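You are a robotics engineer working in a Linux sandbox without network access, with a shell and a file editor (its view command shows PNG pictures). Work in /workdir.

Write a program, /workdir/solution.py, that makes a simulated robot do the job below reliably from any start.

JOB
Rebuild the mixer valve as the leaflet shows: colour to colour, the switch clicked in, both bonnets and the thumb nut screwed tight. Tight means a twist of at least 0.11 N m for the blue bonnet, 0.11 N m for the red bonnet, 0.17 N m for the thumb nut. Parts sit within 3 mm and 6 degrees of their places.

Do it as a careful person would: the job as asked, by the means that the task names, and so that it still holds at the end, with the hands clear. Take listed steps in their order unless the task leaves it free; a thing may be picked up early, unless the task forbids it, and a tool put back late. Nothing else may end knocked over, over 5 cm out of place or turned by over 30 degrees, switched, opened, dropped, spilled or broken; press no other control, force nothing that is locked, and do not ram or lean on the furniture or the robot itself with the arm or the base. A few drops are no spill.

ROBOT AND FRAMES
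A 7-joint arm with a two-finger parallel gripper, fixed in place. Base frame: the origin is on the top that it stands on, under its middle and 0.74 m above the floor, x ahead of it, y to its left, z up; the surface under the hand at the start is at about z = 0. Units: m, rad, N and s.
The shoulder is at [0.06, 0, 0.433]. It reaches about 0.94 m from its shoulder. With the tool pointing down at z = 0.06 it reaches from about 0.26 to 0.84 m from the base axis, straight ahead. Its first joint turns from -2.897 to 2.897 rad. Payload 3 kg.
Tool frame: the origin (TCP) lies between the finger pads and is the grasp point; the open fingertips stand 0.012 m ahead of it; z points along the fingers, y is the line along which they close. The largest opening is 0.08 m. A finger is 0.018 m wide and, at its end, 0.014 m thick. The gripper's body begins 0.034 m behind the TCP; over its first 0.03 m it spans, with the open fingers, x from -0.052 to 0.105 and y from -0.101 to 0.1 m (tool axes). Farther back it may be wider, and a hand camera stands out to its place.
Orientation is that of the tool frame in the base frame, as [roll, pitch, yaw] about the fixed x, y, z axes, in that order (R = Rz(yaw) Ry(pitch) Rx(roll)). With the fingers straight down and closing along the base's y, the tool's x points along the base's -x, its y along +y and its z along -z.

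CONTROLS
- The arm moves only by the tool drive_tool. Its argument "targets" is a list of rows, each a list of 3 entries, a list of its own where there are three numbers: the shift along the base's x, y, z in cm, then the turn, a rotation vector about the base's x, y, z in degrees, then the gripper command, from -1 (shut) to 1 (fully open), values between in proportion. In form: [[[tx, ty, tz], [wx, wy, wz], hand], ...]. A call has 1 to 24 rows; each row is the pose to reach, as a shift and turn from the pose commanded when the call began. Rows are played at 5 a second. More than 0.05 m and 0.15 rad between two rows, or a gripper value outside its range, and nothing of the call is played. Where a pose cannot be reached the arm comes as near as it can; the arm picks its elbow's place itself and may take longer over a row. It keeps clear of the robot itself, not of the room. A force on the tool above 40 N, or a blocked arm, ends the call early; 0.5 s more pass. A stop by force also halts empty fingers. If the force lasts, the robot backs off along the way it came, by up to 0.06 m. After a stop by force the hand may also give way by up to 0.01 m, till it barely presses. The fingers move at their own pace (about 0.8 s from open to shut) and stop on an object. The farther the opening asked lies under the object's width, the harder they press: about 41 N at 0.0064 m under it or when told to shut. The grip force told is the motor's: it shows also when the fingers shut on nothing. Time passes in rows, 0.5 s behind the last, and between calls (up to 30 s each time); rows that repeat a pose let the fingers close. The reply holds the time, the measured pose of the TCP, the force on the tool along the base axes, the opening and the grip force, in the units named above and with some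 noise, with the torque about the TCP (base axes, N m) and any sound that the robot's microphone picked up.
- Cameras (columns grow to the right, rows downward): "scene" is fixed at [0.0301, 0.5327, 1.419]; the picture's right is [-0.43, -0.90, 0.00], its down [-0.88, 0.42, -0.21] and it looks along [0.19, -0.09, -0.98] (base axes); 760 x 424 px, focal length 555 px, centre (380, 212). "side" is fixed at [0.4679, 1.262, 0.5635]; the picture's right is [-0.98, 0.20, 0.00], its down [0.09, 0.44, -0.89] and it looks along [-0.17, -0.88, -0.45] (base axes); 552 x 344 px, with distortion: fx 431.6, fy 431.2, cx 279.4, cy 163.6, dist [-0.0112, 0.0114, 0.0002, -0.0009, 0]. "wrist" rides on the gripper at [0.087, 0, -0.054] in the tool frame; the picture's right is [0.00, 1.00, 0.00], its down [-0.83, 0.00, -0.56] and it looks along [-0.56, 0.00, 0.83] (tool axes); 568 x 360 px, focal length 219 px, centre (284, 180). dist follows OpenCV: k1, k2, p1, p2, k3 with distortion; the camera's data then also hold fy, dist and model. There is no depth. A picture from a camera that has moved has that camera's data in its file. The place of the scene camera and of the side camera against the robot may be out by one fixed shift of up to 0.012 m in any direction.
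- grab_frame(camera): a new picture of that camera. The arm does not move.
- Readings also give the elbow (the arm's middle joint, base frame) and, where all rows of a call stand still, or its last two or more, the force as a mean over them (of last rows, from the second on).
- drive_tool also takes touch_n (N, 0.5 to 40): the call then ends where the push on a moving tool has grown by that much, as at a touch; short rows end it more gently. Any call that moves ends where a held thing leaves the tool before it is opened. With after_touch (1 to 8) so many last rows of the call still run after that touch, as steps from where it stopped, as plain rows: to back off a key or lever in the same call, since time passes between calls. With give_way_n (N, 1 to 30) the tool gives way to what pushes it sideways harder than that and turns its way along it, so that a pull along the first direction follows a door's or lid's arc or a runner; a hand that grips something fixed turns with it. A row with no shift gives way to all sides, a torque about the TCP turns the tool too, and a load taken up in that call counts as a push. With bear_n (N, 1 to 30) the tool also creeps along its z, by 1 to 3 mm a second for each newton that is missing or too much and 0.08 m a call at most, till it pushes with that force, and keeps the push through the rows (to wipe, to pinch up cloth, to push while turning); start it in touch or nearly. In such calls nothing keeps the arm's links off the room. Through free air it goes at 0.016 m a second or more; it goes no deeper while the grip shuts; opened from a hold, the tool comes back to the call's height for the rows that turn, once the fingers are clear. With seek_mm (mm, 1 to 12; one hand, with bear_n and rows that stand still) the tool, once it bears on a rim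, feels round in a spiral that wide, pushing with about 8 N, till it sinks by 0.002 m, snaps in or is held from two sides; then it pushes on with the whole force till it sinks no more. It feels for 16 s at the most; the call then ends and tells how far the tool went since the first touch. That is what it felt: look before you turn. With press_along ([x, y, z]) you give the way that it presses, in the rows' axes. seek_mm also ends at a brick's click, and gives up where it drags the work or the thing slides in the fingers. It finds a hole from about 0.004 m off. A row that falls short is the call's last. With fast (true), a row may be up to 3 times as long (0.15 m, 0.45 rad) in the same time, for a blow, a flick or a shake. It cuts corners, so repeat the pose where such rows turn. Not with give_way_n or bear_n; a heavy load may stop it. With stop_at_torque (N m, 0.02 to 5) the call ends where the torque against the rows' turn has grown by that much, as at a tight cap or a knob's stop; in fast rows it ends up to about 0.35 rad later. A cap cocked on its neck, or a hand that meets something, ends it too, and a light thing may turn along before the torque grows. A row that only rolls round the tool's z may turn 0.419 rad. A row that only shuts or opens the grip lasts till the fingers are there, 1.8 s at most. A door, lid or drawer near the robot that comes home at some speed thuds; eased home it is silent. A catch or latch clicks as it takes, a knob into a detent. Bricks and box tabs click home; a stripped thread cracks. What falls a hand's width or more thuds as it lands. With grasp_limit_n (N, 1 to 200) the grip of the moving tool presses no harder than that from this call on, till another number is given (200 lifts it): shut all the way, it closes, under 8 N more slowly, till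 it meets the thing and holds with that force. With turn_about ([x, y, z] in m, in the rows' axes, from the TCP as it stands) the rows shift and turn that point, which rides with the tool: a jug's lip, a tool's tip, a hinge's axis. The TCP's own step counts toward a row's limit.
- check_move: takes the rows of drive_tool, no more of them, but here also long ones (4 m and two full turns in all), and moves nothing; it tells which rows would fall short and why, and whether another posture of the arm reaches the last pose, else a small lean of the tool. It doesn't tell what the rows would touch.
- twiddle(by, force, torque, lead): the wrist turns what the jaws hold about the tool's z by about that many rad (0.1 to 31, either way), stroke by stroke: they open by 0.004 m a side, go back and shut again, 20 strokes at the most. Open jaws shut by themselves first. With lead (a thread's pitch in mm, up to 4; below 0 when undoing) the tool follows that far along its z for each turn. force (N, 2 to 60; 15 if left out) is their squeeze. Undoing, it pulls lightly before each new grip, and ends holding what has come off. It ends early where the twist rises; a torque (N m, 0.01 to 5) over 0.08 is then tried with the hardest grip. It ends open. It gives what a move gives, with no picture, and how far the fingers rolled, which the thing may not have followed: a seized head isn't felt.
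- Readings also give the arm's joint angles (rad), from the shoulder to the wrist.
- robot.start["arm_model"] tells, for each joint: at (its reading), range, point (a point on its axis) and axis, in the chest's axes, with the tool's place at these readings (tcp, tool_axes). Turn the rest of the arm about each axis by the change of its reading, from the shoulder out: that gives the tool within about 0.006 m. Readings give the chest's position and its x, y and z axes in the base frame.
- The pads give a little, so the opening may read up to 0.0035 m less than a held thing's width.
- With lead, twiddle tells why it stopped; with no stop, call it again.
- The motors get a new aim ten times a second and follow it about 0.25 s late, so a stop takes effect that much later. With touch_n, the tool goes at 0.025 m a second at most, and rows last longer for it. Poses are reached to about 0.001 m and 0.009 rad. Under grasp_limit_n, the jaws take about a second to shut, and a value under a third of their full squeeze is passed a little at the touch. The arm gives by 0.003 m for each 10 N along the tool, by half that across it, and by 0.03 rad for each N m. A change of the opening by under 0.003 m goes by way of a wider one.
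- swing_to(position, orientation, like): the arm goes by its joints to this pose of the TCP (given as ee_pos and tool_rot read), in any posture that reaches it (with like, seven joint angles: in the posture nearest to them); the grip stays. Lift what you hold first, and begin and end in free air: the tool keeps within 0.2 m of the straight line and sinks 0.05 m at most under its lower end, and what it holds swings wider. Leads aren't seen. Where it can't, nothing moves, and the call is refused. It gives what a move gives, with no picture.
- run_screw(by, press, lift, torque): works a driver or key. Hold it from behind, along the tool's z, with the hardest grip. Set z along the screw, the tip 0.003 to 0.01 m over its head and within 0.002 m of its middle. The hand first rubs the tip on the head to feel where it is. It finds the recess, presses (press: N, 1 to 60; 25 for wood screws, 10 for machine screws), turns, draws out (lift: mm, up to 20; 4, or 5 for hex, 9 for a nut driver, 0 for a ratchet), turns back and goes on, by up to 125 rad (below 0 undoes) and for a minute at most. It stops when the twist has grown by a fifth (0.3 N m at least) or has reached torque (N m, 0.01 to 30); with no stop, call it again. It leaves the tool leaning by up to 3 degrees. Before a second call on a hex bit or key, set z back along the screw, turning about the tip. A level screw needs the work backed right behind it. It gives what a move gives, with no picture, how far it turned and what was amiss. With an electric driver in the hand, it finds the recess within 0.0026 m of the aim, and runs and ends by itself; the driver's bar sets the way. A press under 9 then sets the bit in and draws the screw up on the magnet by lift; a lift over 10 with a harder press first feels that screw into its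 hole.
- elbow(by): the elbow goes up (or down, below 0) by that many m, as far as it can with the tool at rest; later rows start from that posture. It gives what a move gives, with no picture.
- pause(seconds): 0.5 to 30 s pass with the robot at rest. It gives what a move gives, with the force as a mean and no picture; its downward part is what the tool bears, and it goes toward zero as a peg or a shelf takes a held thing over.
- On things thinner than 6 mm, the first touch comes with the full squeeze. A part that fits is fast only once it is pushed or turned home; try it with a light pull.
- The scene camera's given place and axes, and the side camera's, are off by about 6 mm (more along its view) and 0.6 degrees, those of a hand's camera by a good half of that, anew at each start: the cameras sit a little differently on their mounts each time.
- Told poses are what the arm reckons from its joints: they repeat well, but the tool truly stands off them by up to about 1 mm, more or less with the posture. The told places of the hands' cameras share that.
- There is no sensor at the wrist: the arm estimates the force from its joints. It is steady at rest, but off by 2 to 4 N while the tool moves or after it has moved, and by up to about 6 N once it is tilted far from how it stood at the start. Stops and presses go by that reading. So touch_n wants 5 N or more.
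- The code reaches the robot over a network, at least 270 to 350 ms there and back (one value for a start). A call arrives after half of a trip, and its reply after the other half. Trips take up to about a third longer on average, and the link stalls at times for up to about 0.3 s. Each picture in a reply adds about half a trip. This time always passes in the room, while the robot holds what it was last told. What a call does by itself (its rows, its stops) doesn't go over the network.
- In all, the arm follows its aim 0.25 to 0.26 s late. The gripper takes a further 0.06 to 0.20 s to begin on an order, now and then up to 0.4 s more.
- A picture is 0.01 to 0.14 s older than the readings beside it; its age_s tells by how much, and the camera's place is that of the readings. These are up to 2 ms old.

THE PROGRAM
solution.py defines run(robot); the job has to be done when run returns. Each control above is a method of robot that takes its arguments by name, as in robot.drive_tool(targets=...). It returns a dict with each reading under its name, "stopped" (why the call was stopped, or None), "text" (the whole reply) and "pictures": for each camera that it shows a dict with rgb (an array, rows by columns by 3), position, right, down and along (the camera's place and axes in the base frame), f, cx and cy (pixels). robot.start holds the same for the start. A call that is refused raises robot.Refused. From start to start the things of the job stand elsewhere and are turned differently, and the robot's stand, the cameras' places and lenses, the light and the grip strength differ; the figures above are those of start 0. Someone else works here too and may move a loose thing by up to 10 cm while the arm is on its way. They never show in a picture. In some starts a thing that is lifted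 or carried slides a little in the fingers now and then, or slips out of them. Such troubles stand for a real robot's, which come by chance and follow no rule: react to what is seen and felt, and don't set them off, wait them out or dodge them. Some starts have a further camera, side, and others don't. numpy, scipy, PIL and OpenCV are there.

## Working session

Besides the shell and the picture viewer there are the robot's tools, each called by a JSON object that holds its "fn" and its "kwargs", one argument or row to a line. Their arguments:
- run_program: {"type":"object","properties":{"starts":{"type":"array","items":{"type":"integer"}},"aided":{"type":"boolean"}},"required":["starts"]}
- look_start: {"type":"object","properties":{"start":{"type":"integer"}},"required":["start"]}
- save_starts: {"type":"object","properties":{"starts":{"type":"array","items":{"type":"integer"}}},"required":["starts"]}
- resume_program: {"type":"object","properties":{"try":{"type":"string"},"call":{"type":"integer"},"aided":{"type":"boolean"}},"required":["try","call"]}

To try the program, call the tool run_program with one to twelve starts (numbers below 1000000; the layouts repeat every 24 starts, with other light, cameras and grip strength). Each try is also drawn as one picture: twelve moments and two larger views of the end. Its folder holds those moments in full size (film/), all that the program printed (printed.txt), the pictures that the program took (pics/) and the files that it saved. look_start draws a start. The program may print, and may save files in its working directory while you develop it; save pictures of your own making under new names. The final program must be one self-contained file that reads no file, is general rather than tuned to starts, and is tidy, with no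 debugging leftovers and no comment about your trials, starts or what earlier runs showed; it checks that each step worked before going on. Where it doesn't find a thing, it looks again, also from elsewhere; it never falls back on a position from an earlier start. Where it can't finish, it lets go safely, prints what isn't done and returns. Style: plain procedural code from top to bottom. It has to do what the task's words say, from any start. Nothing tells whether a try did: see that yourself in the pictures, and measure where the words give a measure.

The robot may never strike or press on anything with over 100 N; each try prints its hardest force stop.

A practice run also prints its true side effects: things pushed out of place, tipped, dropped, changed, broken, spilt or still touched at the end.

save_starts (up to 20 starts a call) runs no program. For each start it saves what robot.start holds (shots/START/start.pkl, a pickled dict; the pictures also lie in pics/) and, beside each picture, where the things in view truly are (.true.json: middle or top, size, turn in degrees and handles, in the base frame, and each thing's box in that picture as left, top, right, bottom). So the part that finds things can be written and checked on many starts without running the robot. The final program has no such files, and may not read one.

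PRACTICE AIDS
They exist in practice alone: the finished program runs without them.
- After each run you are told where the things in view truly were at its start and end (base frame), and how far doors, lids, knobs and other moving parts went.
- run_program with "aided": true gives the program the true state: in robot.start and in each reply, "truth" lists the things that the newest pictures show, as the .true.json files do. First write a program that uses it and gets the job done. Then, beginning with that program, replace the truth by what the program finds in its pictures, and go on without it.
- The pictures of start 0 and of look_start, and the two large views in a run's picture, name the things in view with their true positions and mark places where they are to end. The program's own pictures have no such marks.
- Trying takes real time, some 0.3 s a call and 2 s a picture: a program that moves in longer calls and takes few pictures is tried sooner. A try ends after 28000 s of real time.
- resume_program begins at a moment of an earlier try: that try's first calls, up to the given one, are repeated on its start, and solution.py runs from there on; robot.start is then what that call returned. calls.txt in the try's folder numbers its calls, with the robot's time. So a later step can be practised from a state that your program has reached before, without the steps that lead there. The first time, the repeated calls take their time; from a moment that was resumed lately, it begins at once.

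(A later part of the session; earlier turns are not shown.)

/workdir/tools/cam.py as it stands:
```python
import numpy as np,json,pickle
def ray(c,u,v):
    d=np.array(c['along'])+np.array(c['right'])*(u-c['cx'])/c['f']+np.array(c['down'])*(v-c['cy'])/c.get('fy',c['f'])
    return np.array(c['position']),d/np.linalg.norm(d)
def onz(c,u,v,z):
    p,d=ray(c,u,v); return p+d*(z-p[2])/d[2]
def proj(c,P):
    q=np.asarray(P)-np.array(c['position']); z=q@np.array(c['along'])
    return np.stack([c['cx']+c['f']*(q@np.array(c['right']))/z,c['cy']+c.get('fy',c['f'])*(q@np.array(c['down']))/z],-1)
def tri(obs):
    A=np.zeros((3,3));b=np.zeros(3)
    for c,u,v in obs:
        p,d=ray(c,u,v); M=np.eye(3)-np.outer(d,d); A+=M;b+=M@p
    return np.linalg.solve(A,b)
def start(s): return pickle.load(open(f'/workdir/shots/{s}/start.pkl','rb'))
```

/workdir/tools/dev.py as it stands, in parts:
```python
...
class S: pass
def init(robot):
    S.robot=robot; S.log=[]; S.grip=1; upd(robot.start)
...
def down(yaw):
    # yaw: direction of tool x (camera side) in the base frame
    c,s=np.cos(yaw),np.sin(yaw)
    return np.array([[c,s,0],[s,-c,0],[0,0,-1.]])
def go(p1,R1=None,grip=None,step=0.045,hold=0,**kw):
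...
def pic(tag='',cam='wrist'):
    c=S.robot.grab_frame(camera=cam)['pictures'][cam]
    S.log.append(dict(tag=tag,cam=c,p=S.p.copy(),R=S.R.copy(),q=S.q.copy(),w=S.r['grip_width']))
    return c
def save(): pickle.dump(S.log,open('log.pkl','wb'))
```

View /workdir/tmp/a.png

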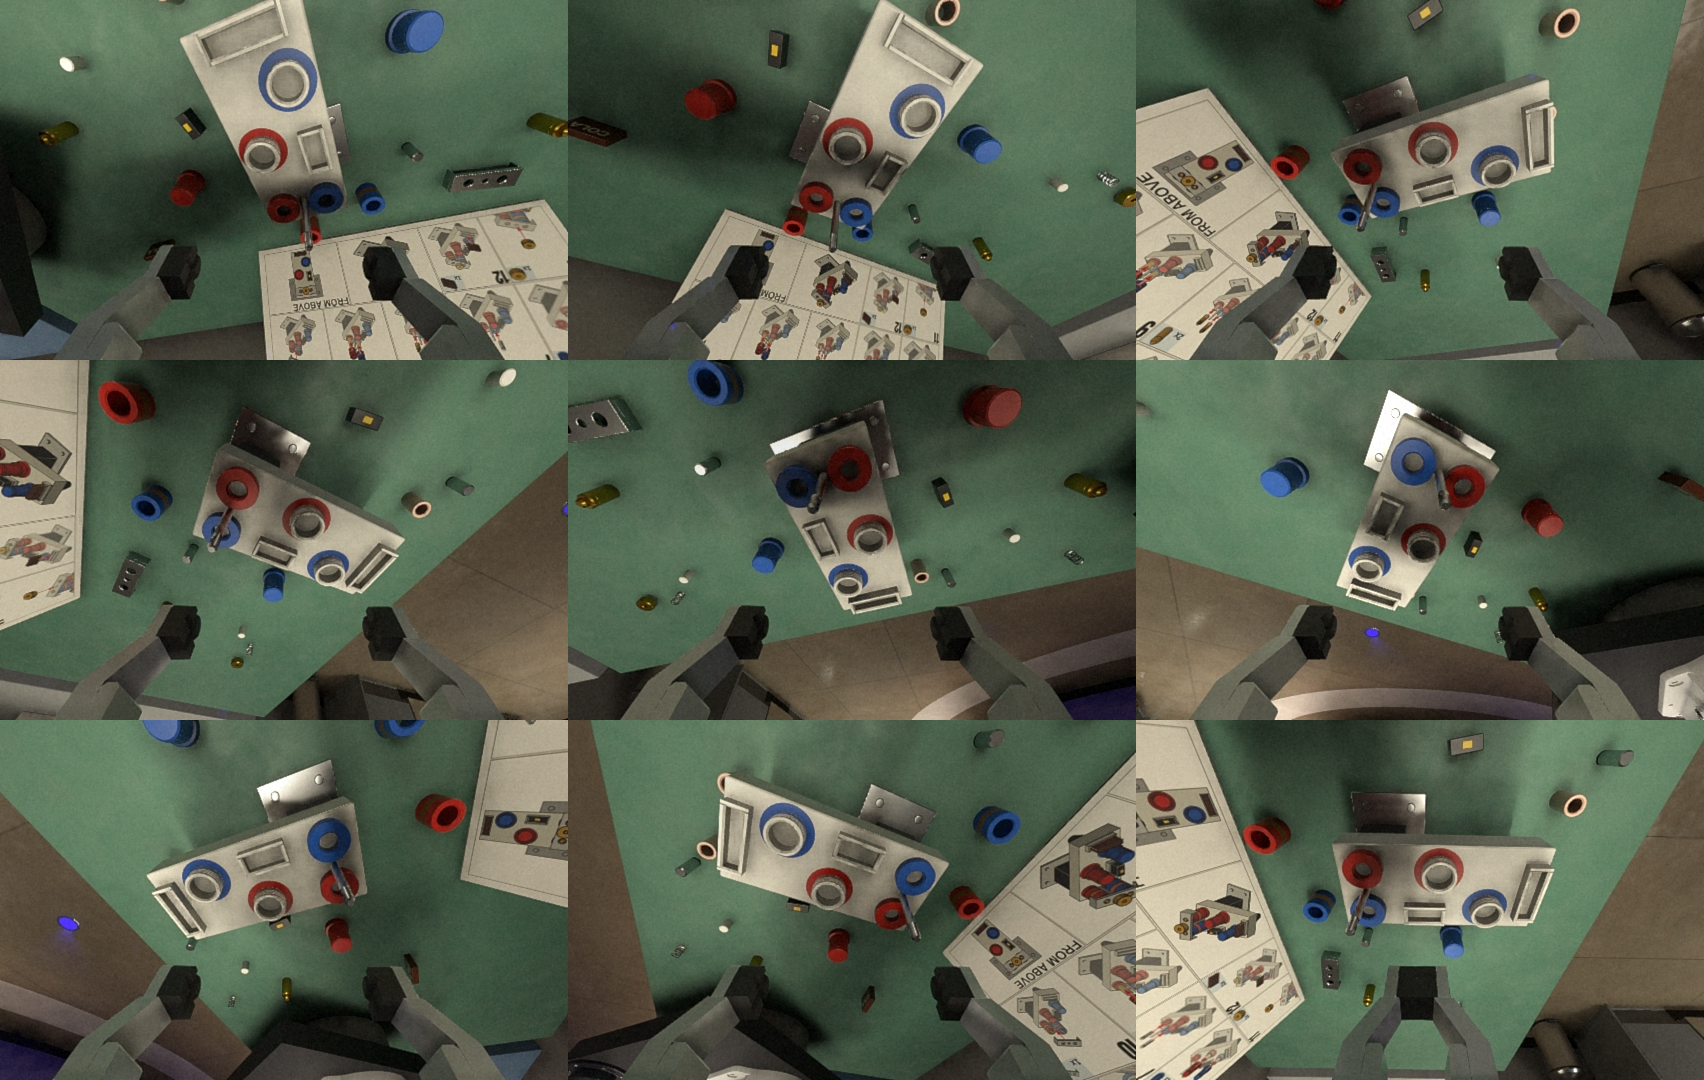

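```bash
cd /workdir; python3 - <<'E'
import cv2,pickle,numpy as np
L=pickle.load(open('runs/005_start0/log.pkl','rb'))
ims=[l['cam']['rgb'][...,::-1] for l in L]
z=lambda im,x0,y0,x1,y1,s: cv2.resize(im[y0:y1,x0:x1],None,fx=s,fy=s,interpolation=cv2.INTER_CUBIC)
cv2.imwrite('tmp/a.png',np.vstack([z(ims[-1],170,100,450,240,6),z(ims[7],130,40,410,230,6)]))
E
```

```text
(no output)
```

View /workdir/tmp/a.png

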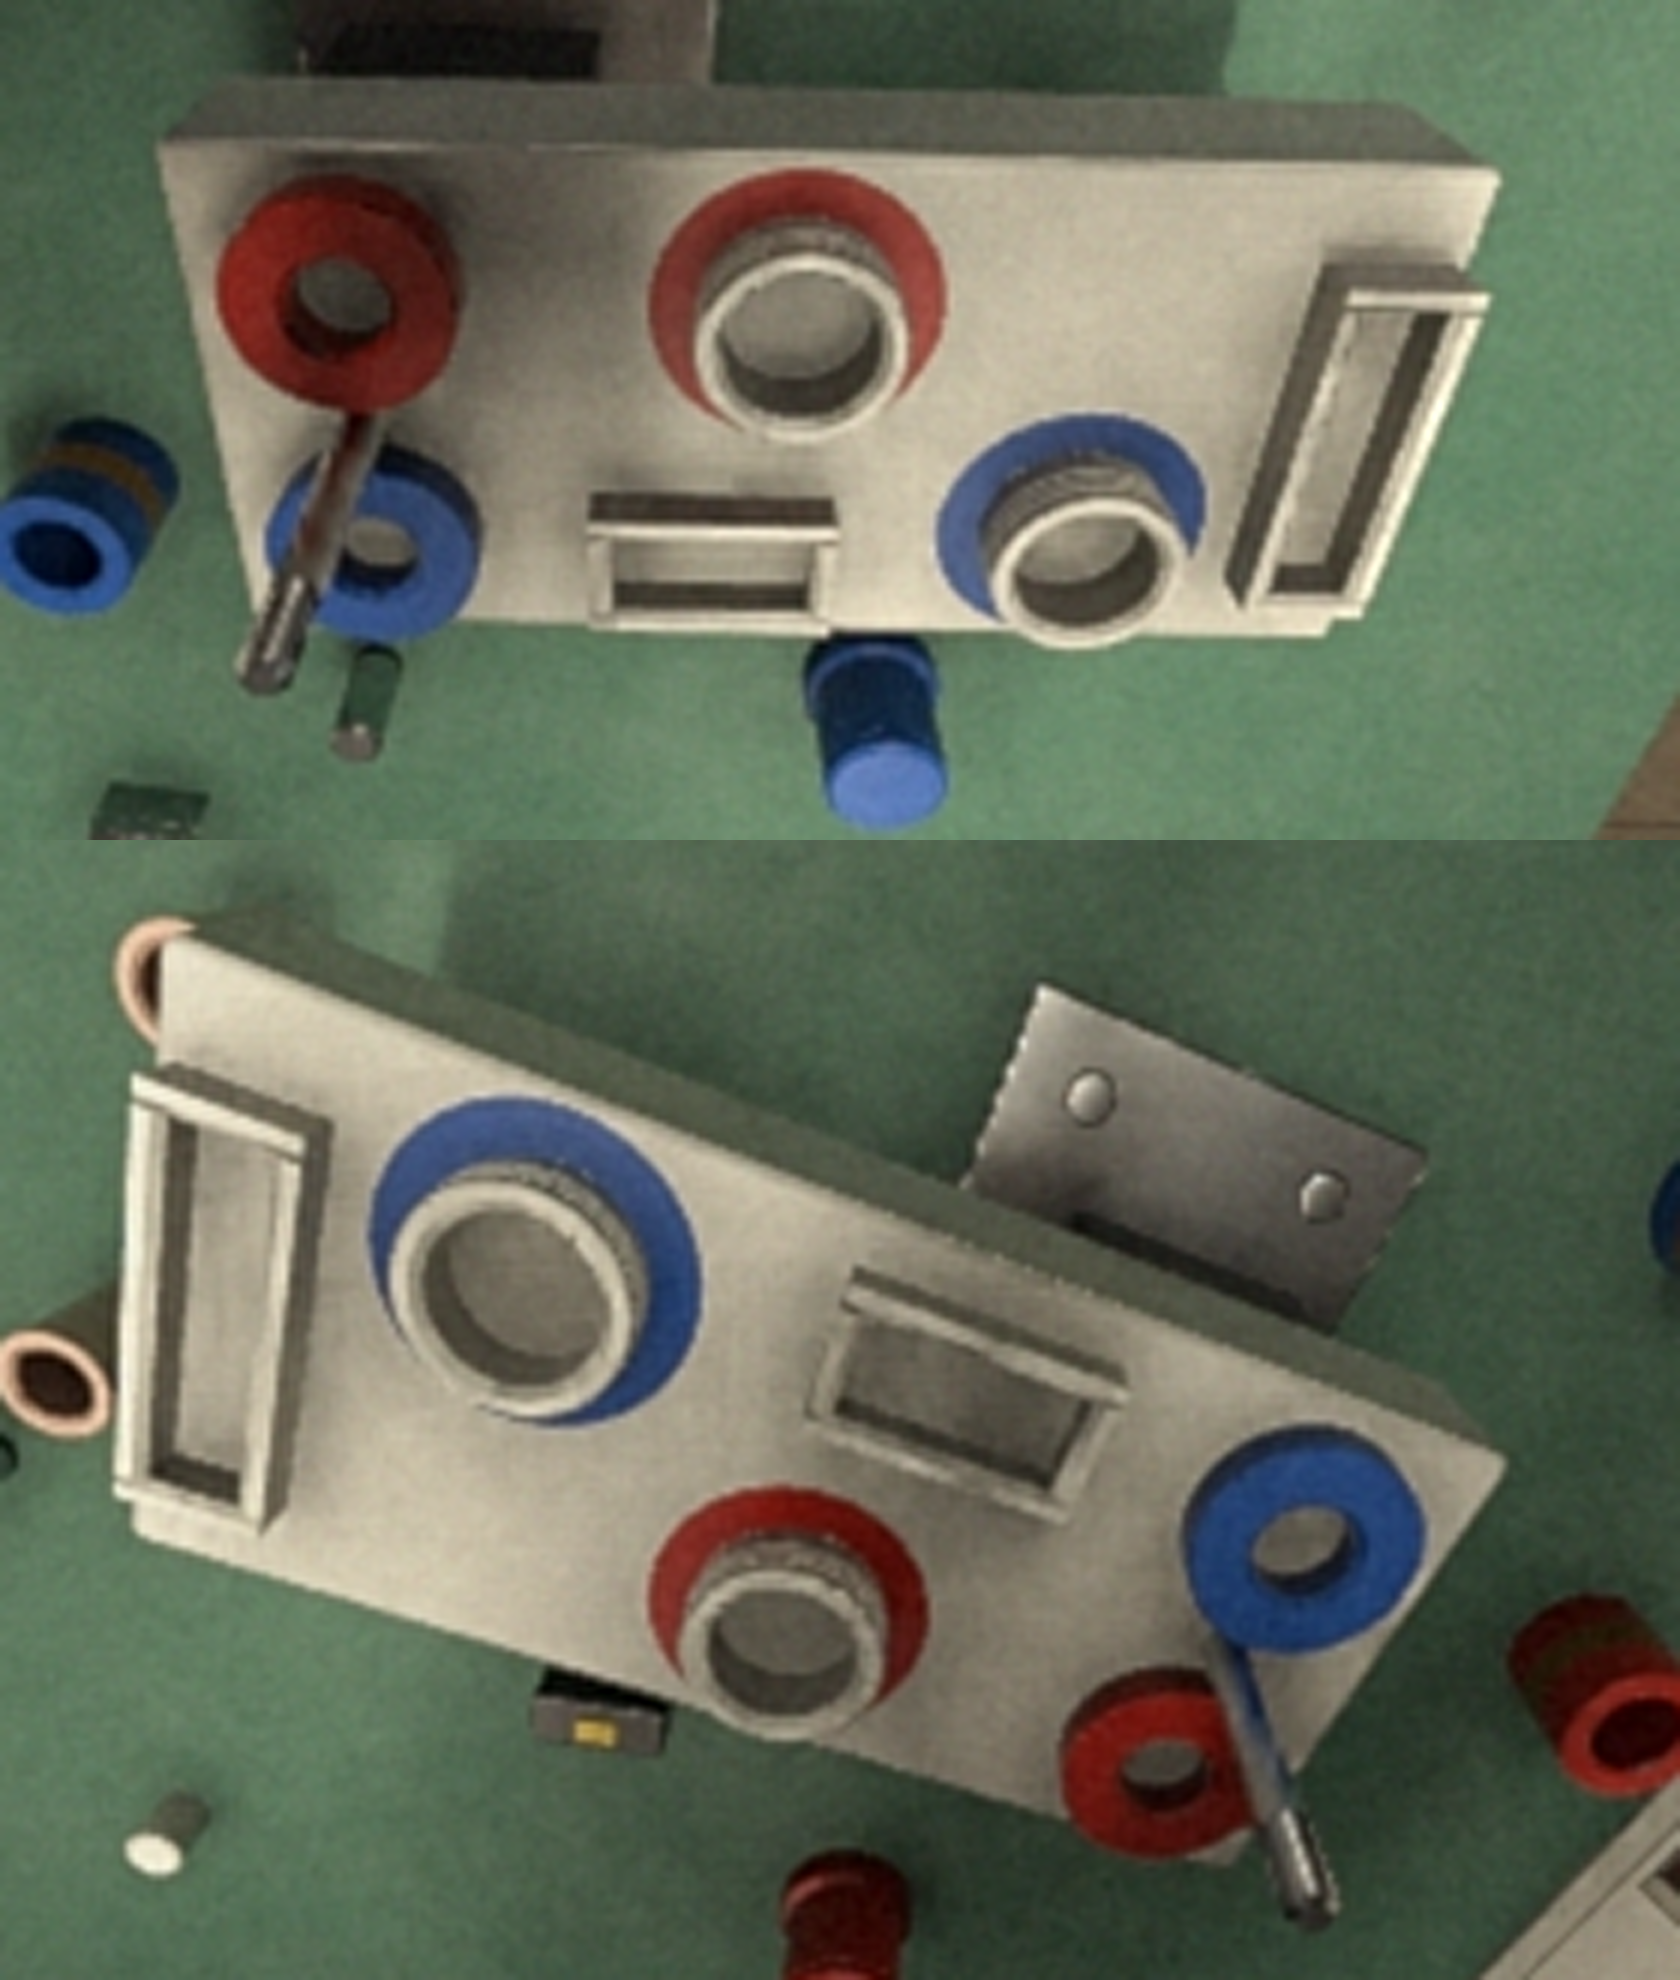

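```bash
cd /workdir; cat > tools/eng0.py <<'E'
import numpy as np, cv2
from scipy.spatial.transform import Rotation as Rot
from scipy.optimize import least_squares
def camM(c):
    M=np.array([c['right'],c['down'],c['along']]); u,_,v=np.linalg.svd(M); return u@v
def circle(x,y,z,r,n=36):
    a=np.arange(n)*2*np.pi/n
    return np.c_[x+r*np.cos(a),y+r*np.sin(a),np.full(n,z)],np.c_[-np.sin(a),np.cos(a),np.zeros(n)]
def line(a,b,n=10):
    a,b=np.array(a,float),np.array(b,float); t=(np.arange(n)+1)/(n+1)
    return a+t[:,None]*(b-a),np.tile((b-a)/np.linalg.norm(b-a),(n,1))
def rect(x0,x1,y0,y1,z,n=10):
    c=[(x0,y0,z),(x1,y0,z),(x1,y1,z),(x0,y1,z)]
    e=[line(c[i],c[(i+1)%4],n) for i in range(4)]
    return np.vstack([a for a,b in e]),np.vstack([b for a,b in e])
def hidden(P,C,solids):
    d=C-P; d/=np.linalg.norm(d,axis=1)[:,None]
    t=np.r_[np.arange(0.8,20,0.7),np.arange(20,90,2.0)]
    Q=P[:,None]+d[:,None]*t[None,:,None]; x,y,z=Q[...,0],Q[...,1],Q[...,2]
    h=np.zeros(len(P),bool)
    for s in solids:
        if s[0]=='c':
            r=np.hypot(x-s[1],y-s[2]); h|=((z>s[3])&(z<s[4])&(r<s[5])&(r>=s[6])).any(1)
        else: h|=((x>s[1])&(x<s[2])&(y>s[3])&(y<s[4])&(z>s[5])&(z<s[6])).any(1)
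    return h
def find_edges(img,uv,n,R):
    t=np.arange(-R-1,R+1.01,0.25); tn=np.c_[-n[:,1],n[:,0]]
    prof=0
    for k in (-1,0,1):
        Q=(uv[:,None]+tn[:,None]*k*0.7+n[:,None]*t[None,:,None]).astype(np.float32)
        prof=prof+cv2.remap(img,Q[...,0],Q[...,1],cv2.INTER_CUBIC,borderMode=cv2.BORDER_REPLICATE)/3
    g=np.linalg.norm((prof[:,4:]-prof[:,:-4]).reshape(len(uv),len(t)-4,-1),axis=2); tt=t[2:-2]
    pk=np.zeros_like(g); pk[:,1:-1]=g[:,1:-1]*((g[:,1:-1]>=g[:,2:])&(g[:,1:-1]>g[:,:-2]))
    i=np.clip((pk*np.exp(-0.5*(tt/R)**2)).argmax(1),1,len(tt)-2); k=np.arange(len(uv))
    a,b,c=g[k,i-1],g[k,i],g[k,i+1]
    return tt[i]+0.25*np.clip(0.5*(a-c)/np.minimum(a-2*b+c,-1e-6),-1,1),pk[k,i]
E
cat > tmp/ba0.py <<'E'
import sys,pickle; sys.path.insert(0,'/workdir/tools')
from eng0 import *
from cam import tri
np.set_printoptions(precision=3,suppress=True,linewidth=150)
L=pickle.load(open('runs/005_start0/log.pkl','rb'))[:9]
cams=[l['cam'] for l in L]
a,b=cams[8],cams[7]
A=lambda x,y:(a,170+x/6,100+y/6); B=lambda x,y:(b,130+x/6,40+(y-840)/6)
rr=tri([A(333,298),B(1160,1772)]); br=tri([A(372,550),B(1308,1545)]); 
print(rr,br,tri([A(797,305),B(790,1605)]),tri([A(1072,528),B(537,1260)]),tri([A(262,680),B(1313,1912)]),tri([A(160,148),B(1232,1862)]))
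G=dict(w=38,yr=22,yf=-143.6,rx=19,rz=8,ro=15,ri=7,n1x=17,n1y=-57.6,n2x=-17,n2y=-99.7,dr=20,dz=0.3,no=13,ni=10.5,nz=10,sx=-22,sy=-47.5,sw=9.5,sl=17.5,sz=8,ty=-132.5,tw=25.5,tl=8.5,tz=10,wall=2.5,H=22)
def model(g):
    E={}
    E['top']=rect(-g['w'],g['w'],g['yf'],g['yr'],0,20)
    for s in (1,-1):
        E['ro%d'%s]=circle(s*g['rx'],0,g['rz'],g['ro']); E['rb%d'%s]=circle(s*g['rx'],0,0.05,g['ro']+.01); E['ri%d'%s]=circle(s*g['rx'],0,g['rz'],g['ri'],24);E['rib%d'%s]=circle(s*g['rx'],0,0.05,g['ri']-.01,24)
    for k in '12':
        x,y=g['n'+k+'x'],g['n'+k+'y']
        E['d'+k]=circle(x,y,g['dz'],g['dr'],48); E['no'+k]=circle(x,y,g['nz'],g['no']); E['ni'+k]=circle(x,y,g['nz'],g['ni']);E['nib'+k]=circle(x,y,0.05,g['ni']-.01)
    w=g['wall']
    E['so']=rect(g['sx']-g['sw'],g['sx']+g['sw'],g['sy']-g['sl'],g['sy']+g['sl'],g['sz']);E['si']=rect(g['sx']-g['sw']+w,g['sx']+g['sw']-w,g['sy']-g['sl']+w,g['sy']+g['sl']-w,g['sz'])
    E['to']=rect(-g['tw'],g['tw'],g['ty']-g['tl'],g['ty']+g['tl'],g['tz']);E['ti']=rect(-g['tw']+w,g['tw']-w,g['ty']-g['tl']+w,g['ty']+g['tl']-w,g['tz'])
    E['sob']=rect(g['sx']-g['sw']-.01,g['sx']+g['sw']+.01,g['sy']-g['sl']-.01,g['sy']+g['sl']+.01,.05);E['tob']=rect(-g['tw']-.01,g['tw']+.01,g['ty']-g['tl']-.01,g['ty']+g['tl']+.01,.05)
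    E['bot']=rect(-g['w']-.01,g['w']+.01,g['yf']-.01,g['yr']+.01,-g['H'],20)
    return E
def frame(x,y,w,l,z,t): return [('b',x-w,x+w,y-l,y-l+t,0,z),('b',x-w,x+w,y+l-t,y+l,0,z),('b',x-w,x-w+t,y-l,y+l,0,z),('b',x+w-t,x+w,y-l,y+l,0,z)]
def solids(g):
    return [('b',-g['w'],g['w'],g['yf'],g['yr'],-g['H'],0),('c',0,0,0,66,4,0)]+[('c',s*g['rx'],0,0,g['rz'],g['ro'],g['ri']) for s in (1,-1)]+[('c',g['n'+k+'x'],g['n'+k+'y'],0,g['nz'],g['no'],g['ni']) for k in '12']+frame(g['sx'],g['sy'],g['sw'],g['sl'],g['sz'],g['wall'])+frame(0,g['ty'],g['tw'],g['tl'],g['tz'],g['wall'])
o=(rr+br)*500; d=rr-br
keys=list(G)
x=np.r_[o[0],o[1],o[2]-8,np.arctan2(d[1],d[0])*100,np.zeros(6),np.zeros(4),np.zeros(6*len(cams)),[G[k] for k in keys]]
def unpack(x): return dict(zip(keys,x[-len(keys):]))
Ms=[camM(c) for c in cams]
def camob(x,i):
    c=cams[i]; e=x[4:10]+x[14+6*i:20+6*i]; Rb=Rot.from_rotvec([0,0,x[3]/100]).as_matrix()
    M=Rot.from_rotvec(e[3:]/100).as_matrix().T@Ms[i]; C=c['position']*1000+Ms[i].T@e[:3]
    return M@Rb,Rb.T@(C-x[:3])
def pr(x,i,P):
    M,C=camob(x,i); q=(P-C)@M.T; c=cams[i]; m=q[:,:2]/q[:,2:]
    m=m*(1+x[13]*.01*(m**2).sum(1,keepdims=True))
    return m*(c['f']+x[12])+[c['cx']-.5+x[10],c['cy']-.5+x[11]]
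imgs=[cv2.GaussianBlur(c['rgb'].astype(np.float32),(0,0),0.5) for c in cams]
for it,R in enumerate([8,6,4,3,2,1.5,1.5,1.2,1.2]):
    g=unpack(x); E=model(g); P=np.vstack([e[0] for e in E.values()]); T=np.vstack([e[1] for e in E.values()]); nm=np.concatenate([[k]*len(e[0]) for k,e in E.items()])
    obs=[]
    for i in range(len(cams)):
        uv=pr(x,i,P); t=pr(x,i,P+T*.1)-uv; t/=np.linalg.norm(t,axis=1)[:,None]; n=np.c_[-t[:,1],t[:,0]]
        ok=~hidden(P,camob(x,i)[1],solids(g))&(uv>3).all(1)&(uv[:,0]<565)&(uv[:,1]<242)
        if it<3: ok&=np.array([k[0]=='d' or k=='top' or k[:2]=='ro' for k in nm])
        s,gm=find_edges(imgs[i],uv,n,R); ok&=gm>10
        obs.append((ok,(uv+n*s[:,None])[ok],n[ok],np.minimum(gm[ok]/30,1)))
    x0=x.copy()
    def res(x,raw=False):
        E=model(unpack(x)); P=np.vstack([e[0] for e in E.values()])
        r=[((pr(x,i,P[ok])-m)*n).sum(1)*(1 if raw else w) for i,(ok,m,n,w) in enumerate(obs)]
        if raw: return r
        r=np.concatenate(r); s=0.3*R/1.2; r=np.sign(r)*s*np.sqrt(np.log1p((r/s)**2))
        return np.r_[r,x[4:10]*.05,x[10:14]*(30 if it<5 else .05),x[14:14+6*len(cams)]*(20 if it<5 else 3),(x-x0)[-len(keys):]*(10 if it<2 else .3)]
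    x=least_squares(res,x,max_nfev=8).x
    print(it,x[:14],np.std(np.concatenate(res(x,True))))
print({k:round(float(v),2) for k,v in unpack(x).items()}); print(x[14:14+6*len(cams)].reshape(-1,6))
out=[]
for i in (8,7):
    im=cv2.resize(cams[i]['rgb'][...,::-1],None,fx=6,fy=6,interpolation=cv2.INTER_CUBIC)
    ok=obs[i][0]
    for u in pr(x,i,P[ok]): cv2.circle(im,tuple(int(v) for v in (u+.5)*6),2,(0,255,255),-1)
    out.append(im)
cv2.imwrite('tmp/a.png',np.vstack([out[0][600:1440,1020:2700],out[1][300:1380,780:2460]]))
E
time python3 tmp/ba0.py
```

```text
[0.394 0.284 0.099] [0.422 0.311 0.098] [0.357 0.327 0.092] [0.352 0.38  0.093] [0.408 0.298 0.145] [0.397 0.259 0.093]
0 [ 405.467  293.995   98.763 -247.95    12.053    7.919  -10.396    1.698   -7.223    9.576    0.001    0.002   -0.002    0.001] 2.077050993396958
1 [ 405.807  294.26    97.342 -246.987   11.387    6.852   -9.401    1.614   -6.767    8.885   -0.001    0.001   -0.001    0.002] 1.348286060940037
2 [ 407.016  295.634   96.605 -242.695    7.573    5.586   -8.587    1.387   -4.321    5.32    -0.001    0.001   -0.001    0.001] 1.1143908415865664
3 [ 408.629  297.416   98.669 -237.047    2.479    5.175   -9.207    0.981   -1.081    0.639   -0.       0.006   -0.003    0.005] 1.175083608443419
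4 [ 408.27   296.933   97.34  -238.423    3.686    3.918   -8.       0.742   -1.849    1.781    0.       0.005   -0.003    0.004] 0.7641738696862972
5 [ 409.997  299.093   88.593 -231.795   -2.107   -0.998   -3.95    -0.701    1.865   -3.696    0.067    3.325    3.437    0.46 ] 0.5755757262934049
6 [ 409.951  299.048   88.207 -231.966   -1.948   -1.286   -4.131   -0.888    1.791   -3.558    0.134    3.685    4.091    0.492] 0.5506174040561137
7 [ 409.879  298.967   88.041 -232.244   -1.735   -1.487   -4.198   -0.99     1.672   -3.32     0.18     3.825    4.5      0.446] 0.496282492710501
8 [ 409.824  298.918   88.142 -232.416   -1.579   -1.467   -4.226   -0.99     1.589   -3.175    0.217    3.801    4.556    0.403] 0.4857150563616206
{'w': 37.39, 'yr': 21.33, 'yf': -142.51, 'rx': 19.4, 'rz': 7.19, 'ro': 14.73, 'ri': 6.65, 'n1x': 16.93, 'n1y': -57.7, 'n2x': -16.89, 'n2y': -99.47, 'dr': 19.15, 'dz': 0.23, 'no': 13.0, 'ni': 9.96, 'nz': 10.76, 'sx': -21.9, 'sy': -47.7, 'sw': 9.23, 'sl': 17.17, 'sz': 6.52, 'ty': -132.83, 'tw': 25.14, 'tl': 8.95, 'tz': 7.99, 'wall': 2.77, 'H': 27.05}
[[-0.002  0.031  0.053 -0.057  0.017 -0.066]
 [ 0.022  0.05  -0.037 -0.084 -0.002  0.086]
 [-0.018  0.04  -0.122  0.017  0.018  0.11 ]
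 [ 0.005 -0.012  0.112 -0.005 -0.015  0.106]
 [-0.001  0.007  0.084  0.034 -0.035 -0.061]
 [ 0.049 -0.041  0.058  0.027  0.083  0.002]
 [-0.025 -0.078  0.114  0.053 -0.003 -0.191]
 [ 0.004  0.01  -0.15  -0.028 -0.048 -0.121]
 [-0.034 -0.007 -0.115  0.042 -0.014  0.135]]
real	0m25.471s
user	0m29.468s
sys	0m0.468s
```

View /workdir/tmp/a.png

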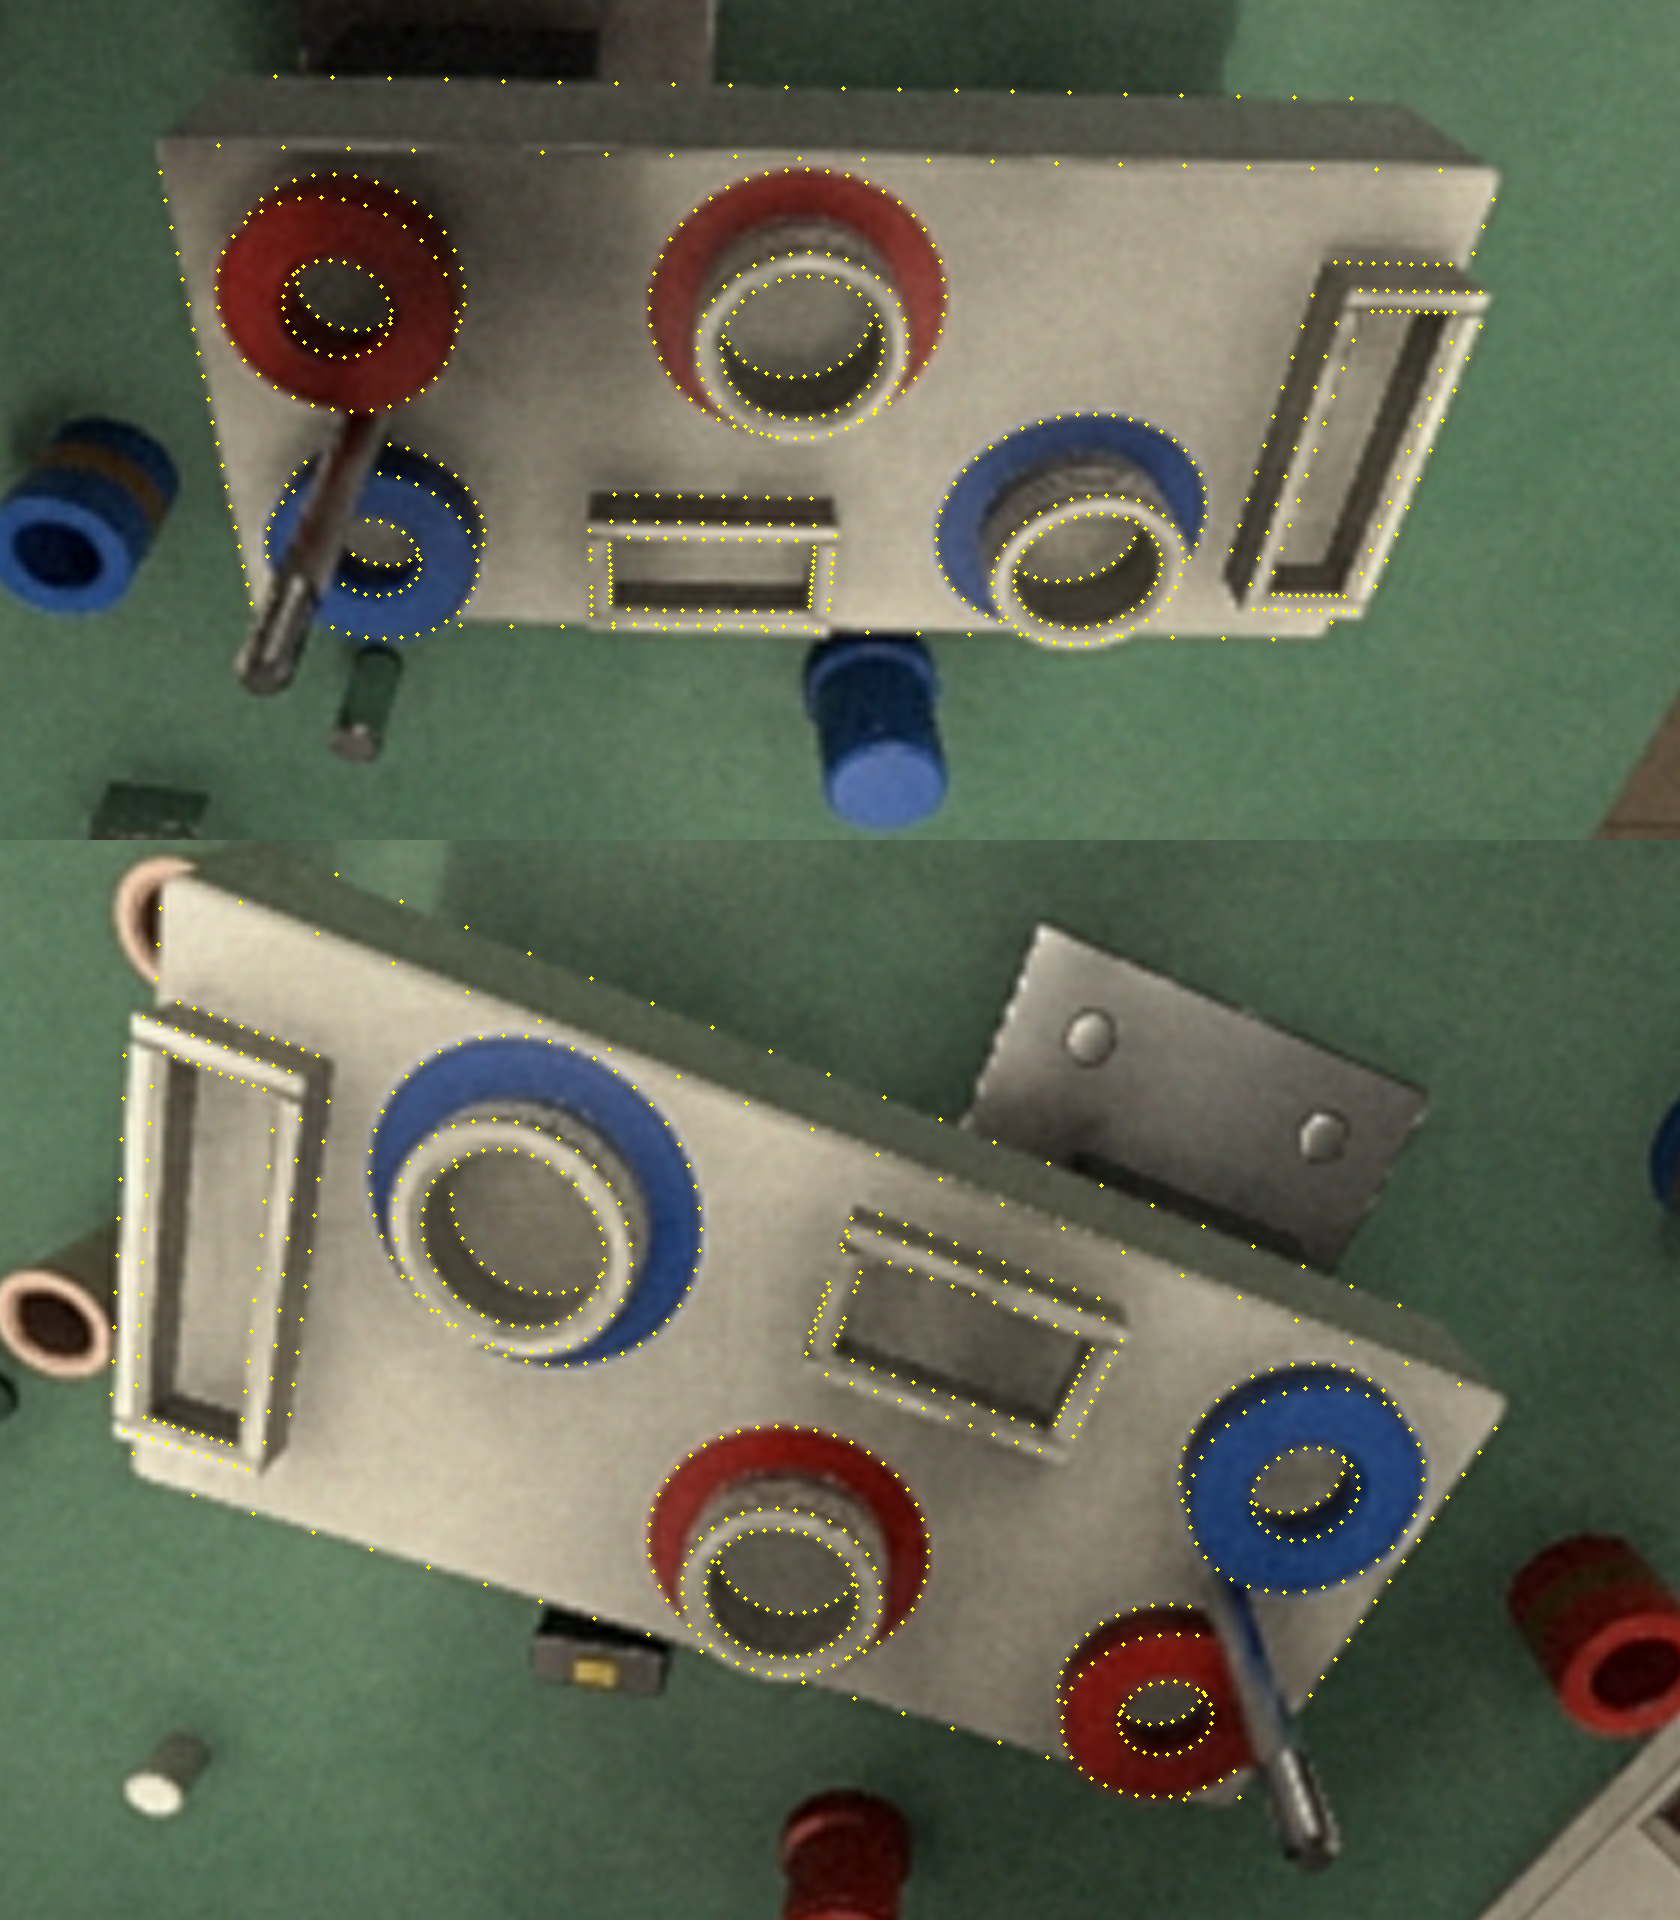

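```bash
cd /workdir; cat > solution.py <<'E'
import sys; sys.path.insert(0,'/workdir/tools')
from dev import *
def run(robot):
    init(robot)
    c=np.array([0.375,0.325,0])
    go([0.38,0.32,0.35])
    az=np.arctan2(c[1],c[0]-0.06)
    go(c+[0,0,0.30],down(az+np.pi),hold=1); pic('body')
    for a,d in [(0,[.06,.06,.2]),(0,[-.07,.07,.2]),(0,[.05,-.06,.2]),(0,[-.04,-.04,.17]),(-90,[0,0,.165]),(-90,[.04,-.03,.17]),(-90,[-.05,0.0,.17]),(0,[0,0,.165]),(90,[0,0,.165]),(90,[-.03,.05,.17]),(90,[.04,0.0,.17]),(180,[0,0,.165]),(180,[.05,0,.17]),(90,[0,0,.25])]:
        go(c+d,down(az+np.pi+np.radians(a)),hold=2); pic('body')
    T=dict(sleeve=(.238,.389),piston=(.533,.554),spring=(.543,.612),core=(.193,.382),tube=(.625,.456),coil=(.519,.29),yoke=(.629,.377),tile=(.284,.05),bonnet=(.434,.453),nut=(.588,.649),switch=(.287,.282))
    for k in ['bonnet','piston','spring','nut','tube','yoke','sleeve','core','switch','tile']:
        p=np.r_[T[k],0]; az=np.arctan2(p[1],p[0]-0.06)
        go([S.p[0],S.p[1],0.2]); 
        z=0.125 if k in('switch','bonnet') else 0.07
        if k=='switch': z=0.14
        A={'yoke':[-60,-110],'tube':[-30,-100],'tile':[0,90,180],'switch':[-60,30],'sleeve':[-30,60],'core':[60,-30]}.get(k,[0,-90])
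        for i,a in enumerate(A):
            R=down(az+np.pi+np.radians(a))
            if i==0: go(p+[0,0,0.2],R)
            if k=='tile': z=0.1
            go(p+[0,0,z],R,hold=2); pic(k)
        if k=='tile': break
    go(S.p+[0,0,0.15])
    save()
E
```

```text
(no output)
```

{"fn": "run_program", "kwargs": {
  "starts": [0]
}}

```text
start 0: the program ran to its end; ended at 149 s after 94 calls; force stops 1, the hardest at 51 N; side effects: none; picture: runs/006_start0/film.png
truly, at the start (base frame, m): ceramic sleeve middle [0.301, 0.427, 0.015], turned -117.0 degrees; white piston middle [0.533, 0.554, 0.009], turned -100.0 degrees; flow spring middle [0.543, 0.612, 0.009], turned -104.0 degrees; steel core middle [0.519, 0.367, 0.015], turned -145.0 degrees; brass tube middle [0.625, 0.456, 0.019], turned -106.0 degrees; blue coil middle [0.519, 0.29, 0.016], turned -161.0 degrees; ceramic sleeve middle [0.238, 0.389, 0.015], turned -104.0 degrees; white piston middle [0.165, 0.292, 0.009], turned -166.0 degrees; steel core middle [0.193, 0.382, 0.015], turned -135.0 degrees; brass tube middle [0.153, 0.21, 0.019], turned -132.0 degrees; red coil middle [0.478, 0.203, 0.016], turned -158.0 degrees; steel yoke middle [0.629, 0.377, 0.009], turned -145.0 degrees; cola tile middle [0.284, 0.05, 0.014], turned -133.0 degrees; blue bonnet middle [0.434, 0.453, 0.02], turned -151.0 degrees; red bonnet middle [0.298, 0.201, 0.02], turned -102.0 degrees; thumb nut middle [0.588, 0.649, 0.007], turned -164.0 degrees
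truly, at the end (base frame, m): ceramic sleeve middle [0.301, 0.427, 0.015], turned -117.0 degrees; white piston middle [0.533, 0.554, 0.009], turned -100.0 degrees; flow spring middle [0.543, 0.612, 0.009], turned -104.0 degrees; steel core middle [0.519, 0.367, 0.015], turned -145.0 degrees; brass tube middle [0.625, 0.456, 0.019], turned -106.0 degrees; blue coil middle [0.519, 0.29, 0.016], turned -161.0 degrees; ceramic sleeve middle [0.238, 0.389, 0.015], turned -104.0 degrees; white piston middle [0.165, 0.292, 0.009], turned -166.0 degrees; steel core middle [0.193, 0.382, 0.015], turned -135.0 degrees; brass tube middle [0.153, 0.21, 0.019], turned -132.0 degrees; red coil middle [0.478, 0.203, 0.016], turned -158.0 degrees; steel yoke middle [0.629, 0.377, 0.009], turned -145.0 degrees; cola tile middle [0.284, 0.05, 0.014], turned -133.0 degrees; blue bonnet middle [0.434, 0.453, 0.02], turned -151.0 degrees; red bonnet middle [0.298, 0.201, 0.02], turned -102.0 degrees; thumb nut middle [0.588, 0.649, 0.007], turned -164.0 degrees
STOP stopped in row 6: the force on the tool passed its limit at 51 N (the readings are from after the stop); the commanded pose is now the measured one
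```

```bash
cd /workdir; grep -n -i stop runs/006_start0/calls.txt; tail -8 runs/006_start0/calls.txt; python3 - <<'E'
import cv2,pickle,numpy as np
L=pickle.load(open('runs/006_start0/log.pkl','rb'))
out=[]
for l in L[15:]:
    print(l['tag'],l['p'],np.round(np.degrees(np.arctan2(l['R'][1,0],l['R'][0,0]))),l['q'])
    im=l['cam']['rgb'][...,::-1]; v=int(180+219*np.tan(np.arctan2(.087,l['p'][2]+.054-.015)-.597))
    out.append(cv2.resize(im[v-50:v+50,234:334],None,fx=3,fy=3,interpolation=cv2.INTER_CUBIC))
while len(out)%6: out.append(out[0]*0)
cv2.imwrite('tmp/a.png',np.vstack([np.hstack(out[i:i+6]) for i in range(0,len(out),6)]))
cv2.imwrite('tmp/b.png',np.hstack([l['cam']['rgb'][...,::-1] for l in L[-3:]]))
E
```

```text
87 137.6 s drive_tool
88 139.4 s drive_tool
89 139.8 s grab_frame
90 143.6 s drive_tool
91 143.9 s grab_frame
92 147.1 s drive_tool
93 147.5 s grab_frame
94 148.7 s drive_tool
bonnet [0.4332 0.4529 0.1247] -129.0 [ 0.604  0.658  0.258  2.033 -0.349  0.49   0.234]
bonnet [0.4345 0.4532 0.1248] 140.0 [ 0.916  0.635 -0.033  2.042  0.058  0.461  1.527]
piston [0.5321 0.5549 0.0707] -131.0 [ 0.723  1.112  0.19   1.293 -0.25   0.756  0.129]
piston [0.5338 0.5542 0.0695] 139.0 [ 0.927  1.11  -0.084  1.279  0.113  0.764  1.515]
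spring [0.5435 0.6119 0.0698] -128.0 [ 0.824  1.36   0.161  0.801 -0.187  0.99   0.059]
spring [0.5426 0.6121 0.0702] 142.0 [ 0.93   1.353 -0.056  0.806  0.07   0.986  1.55 ]
nut [0.5653 0.6297 0.1952] -172.0 [ 0.878  1.333  0.051  0.515 -0.047  1.29   0.759]
nut [0.5654 0.6294 0.1897] -174.0 [ 0.88   1.342  0.045  0.513 -0.042  1.283  0.794]
tube [0.6251 0.4556 0.0702] -171.0 [ 0.677  1.093  0.002  1.309 -0.003  0.742  0.527]
tube [0.6249 0.456  0.0701] 119.0 [ 0.838  1.11  -0.208  1.3    0.272  0.763  1.611]
yoke [0.6291 0.3763 0.0696] 153.0 [ 0.688  0.972 -0.113  1.564  0.161  0.613  0.956]
yoke [0.6291 0.3774 0.0696] 103.0 [ 0.822  0.997 -0.264  1.553  0.379  0.641  1.703]
sleeve [0.238  0.3885 0.07  ] -145.0 [ 1.124  0.562  0.005  2.529 -0.061  0.056  0.579]
sleeve [0.2327 0.3769 0.0687] -115.0 [ 1.103  0.557 -0.017  2.557 -0.309  0.033  0.264]
core [0.1929 0.3822 0.0706] -49.0 [ 1.115  0.546  0.021  2.578 -0.464  0.021 -0.688]
core [0.1933 0.3816 0.0697] -139.0 [1.283 0.545 0.005 2.594 0.255 0.003 0.323]
switch [0.2872 0.2828 0.1402] 171.0 [ 1.222  0.251 -0.218  2.791  0.419  0.115  0.745]
switch [0.287  0.2822 0.1397] -99.0 [ 0.829  0.237  0.037  2.805 -0.112  0.101 -0.44 ]
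tile [0.284 0.05  0.1  ] -167.0 [-1.222 -0.845  2.14   2.93   1.948  0.747 -1.176]
tile [0.2843 0.0505 0.1   ] -77.0 [-1.019 -1.1    2.1    2.962  2.016  1.018 -2.632]
tile [0.2841 0.05   0.1001] -3.0 [-0.653 -1.6    2.225  3.021  2.229  1.522 -3.641]
```

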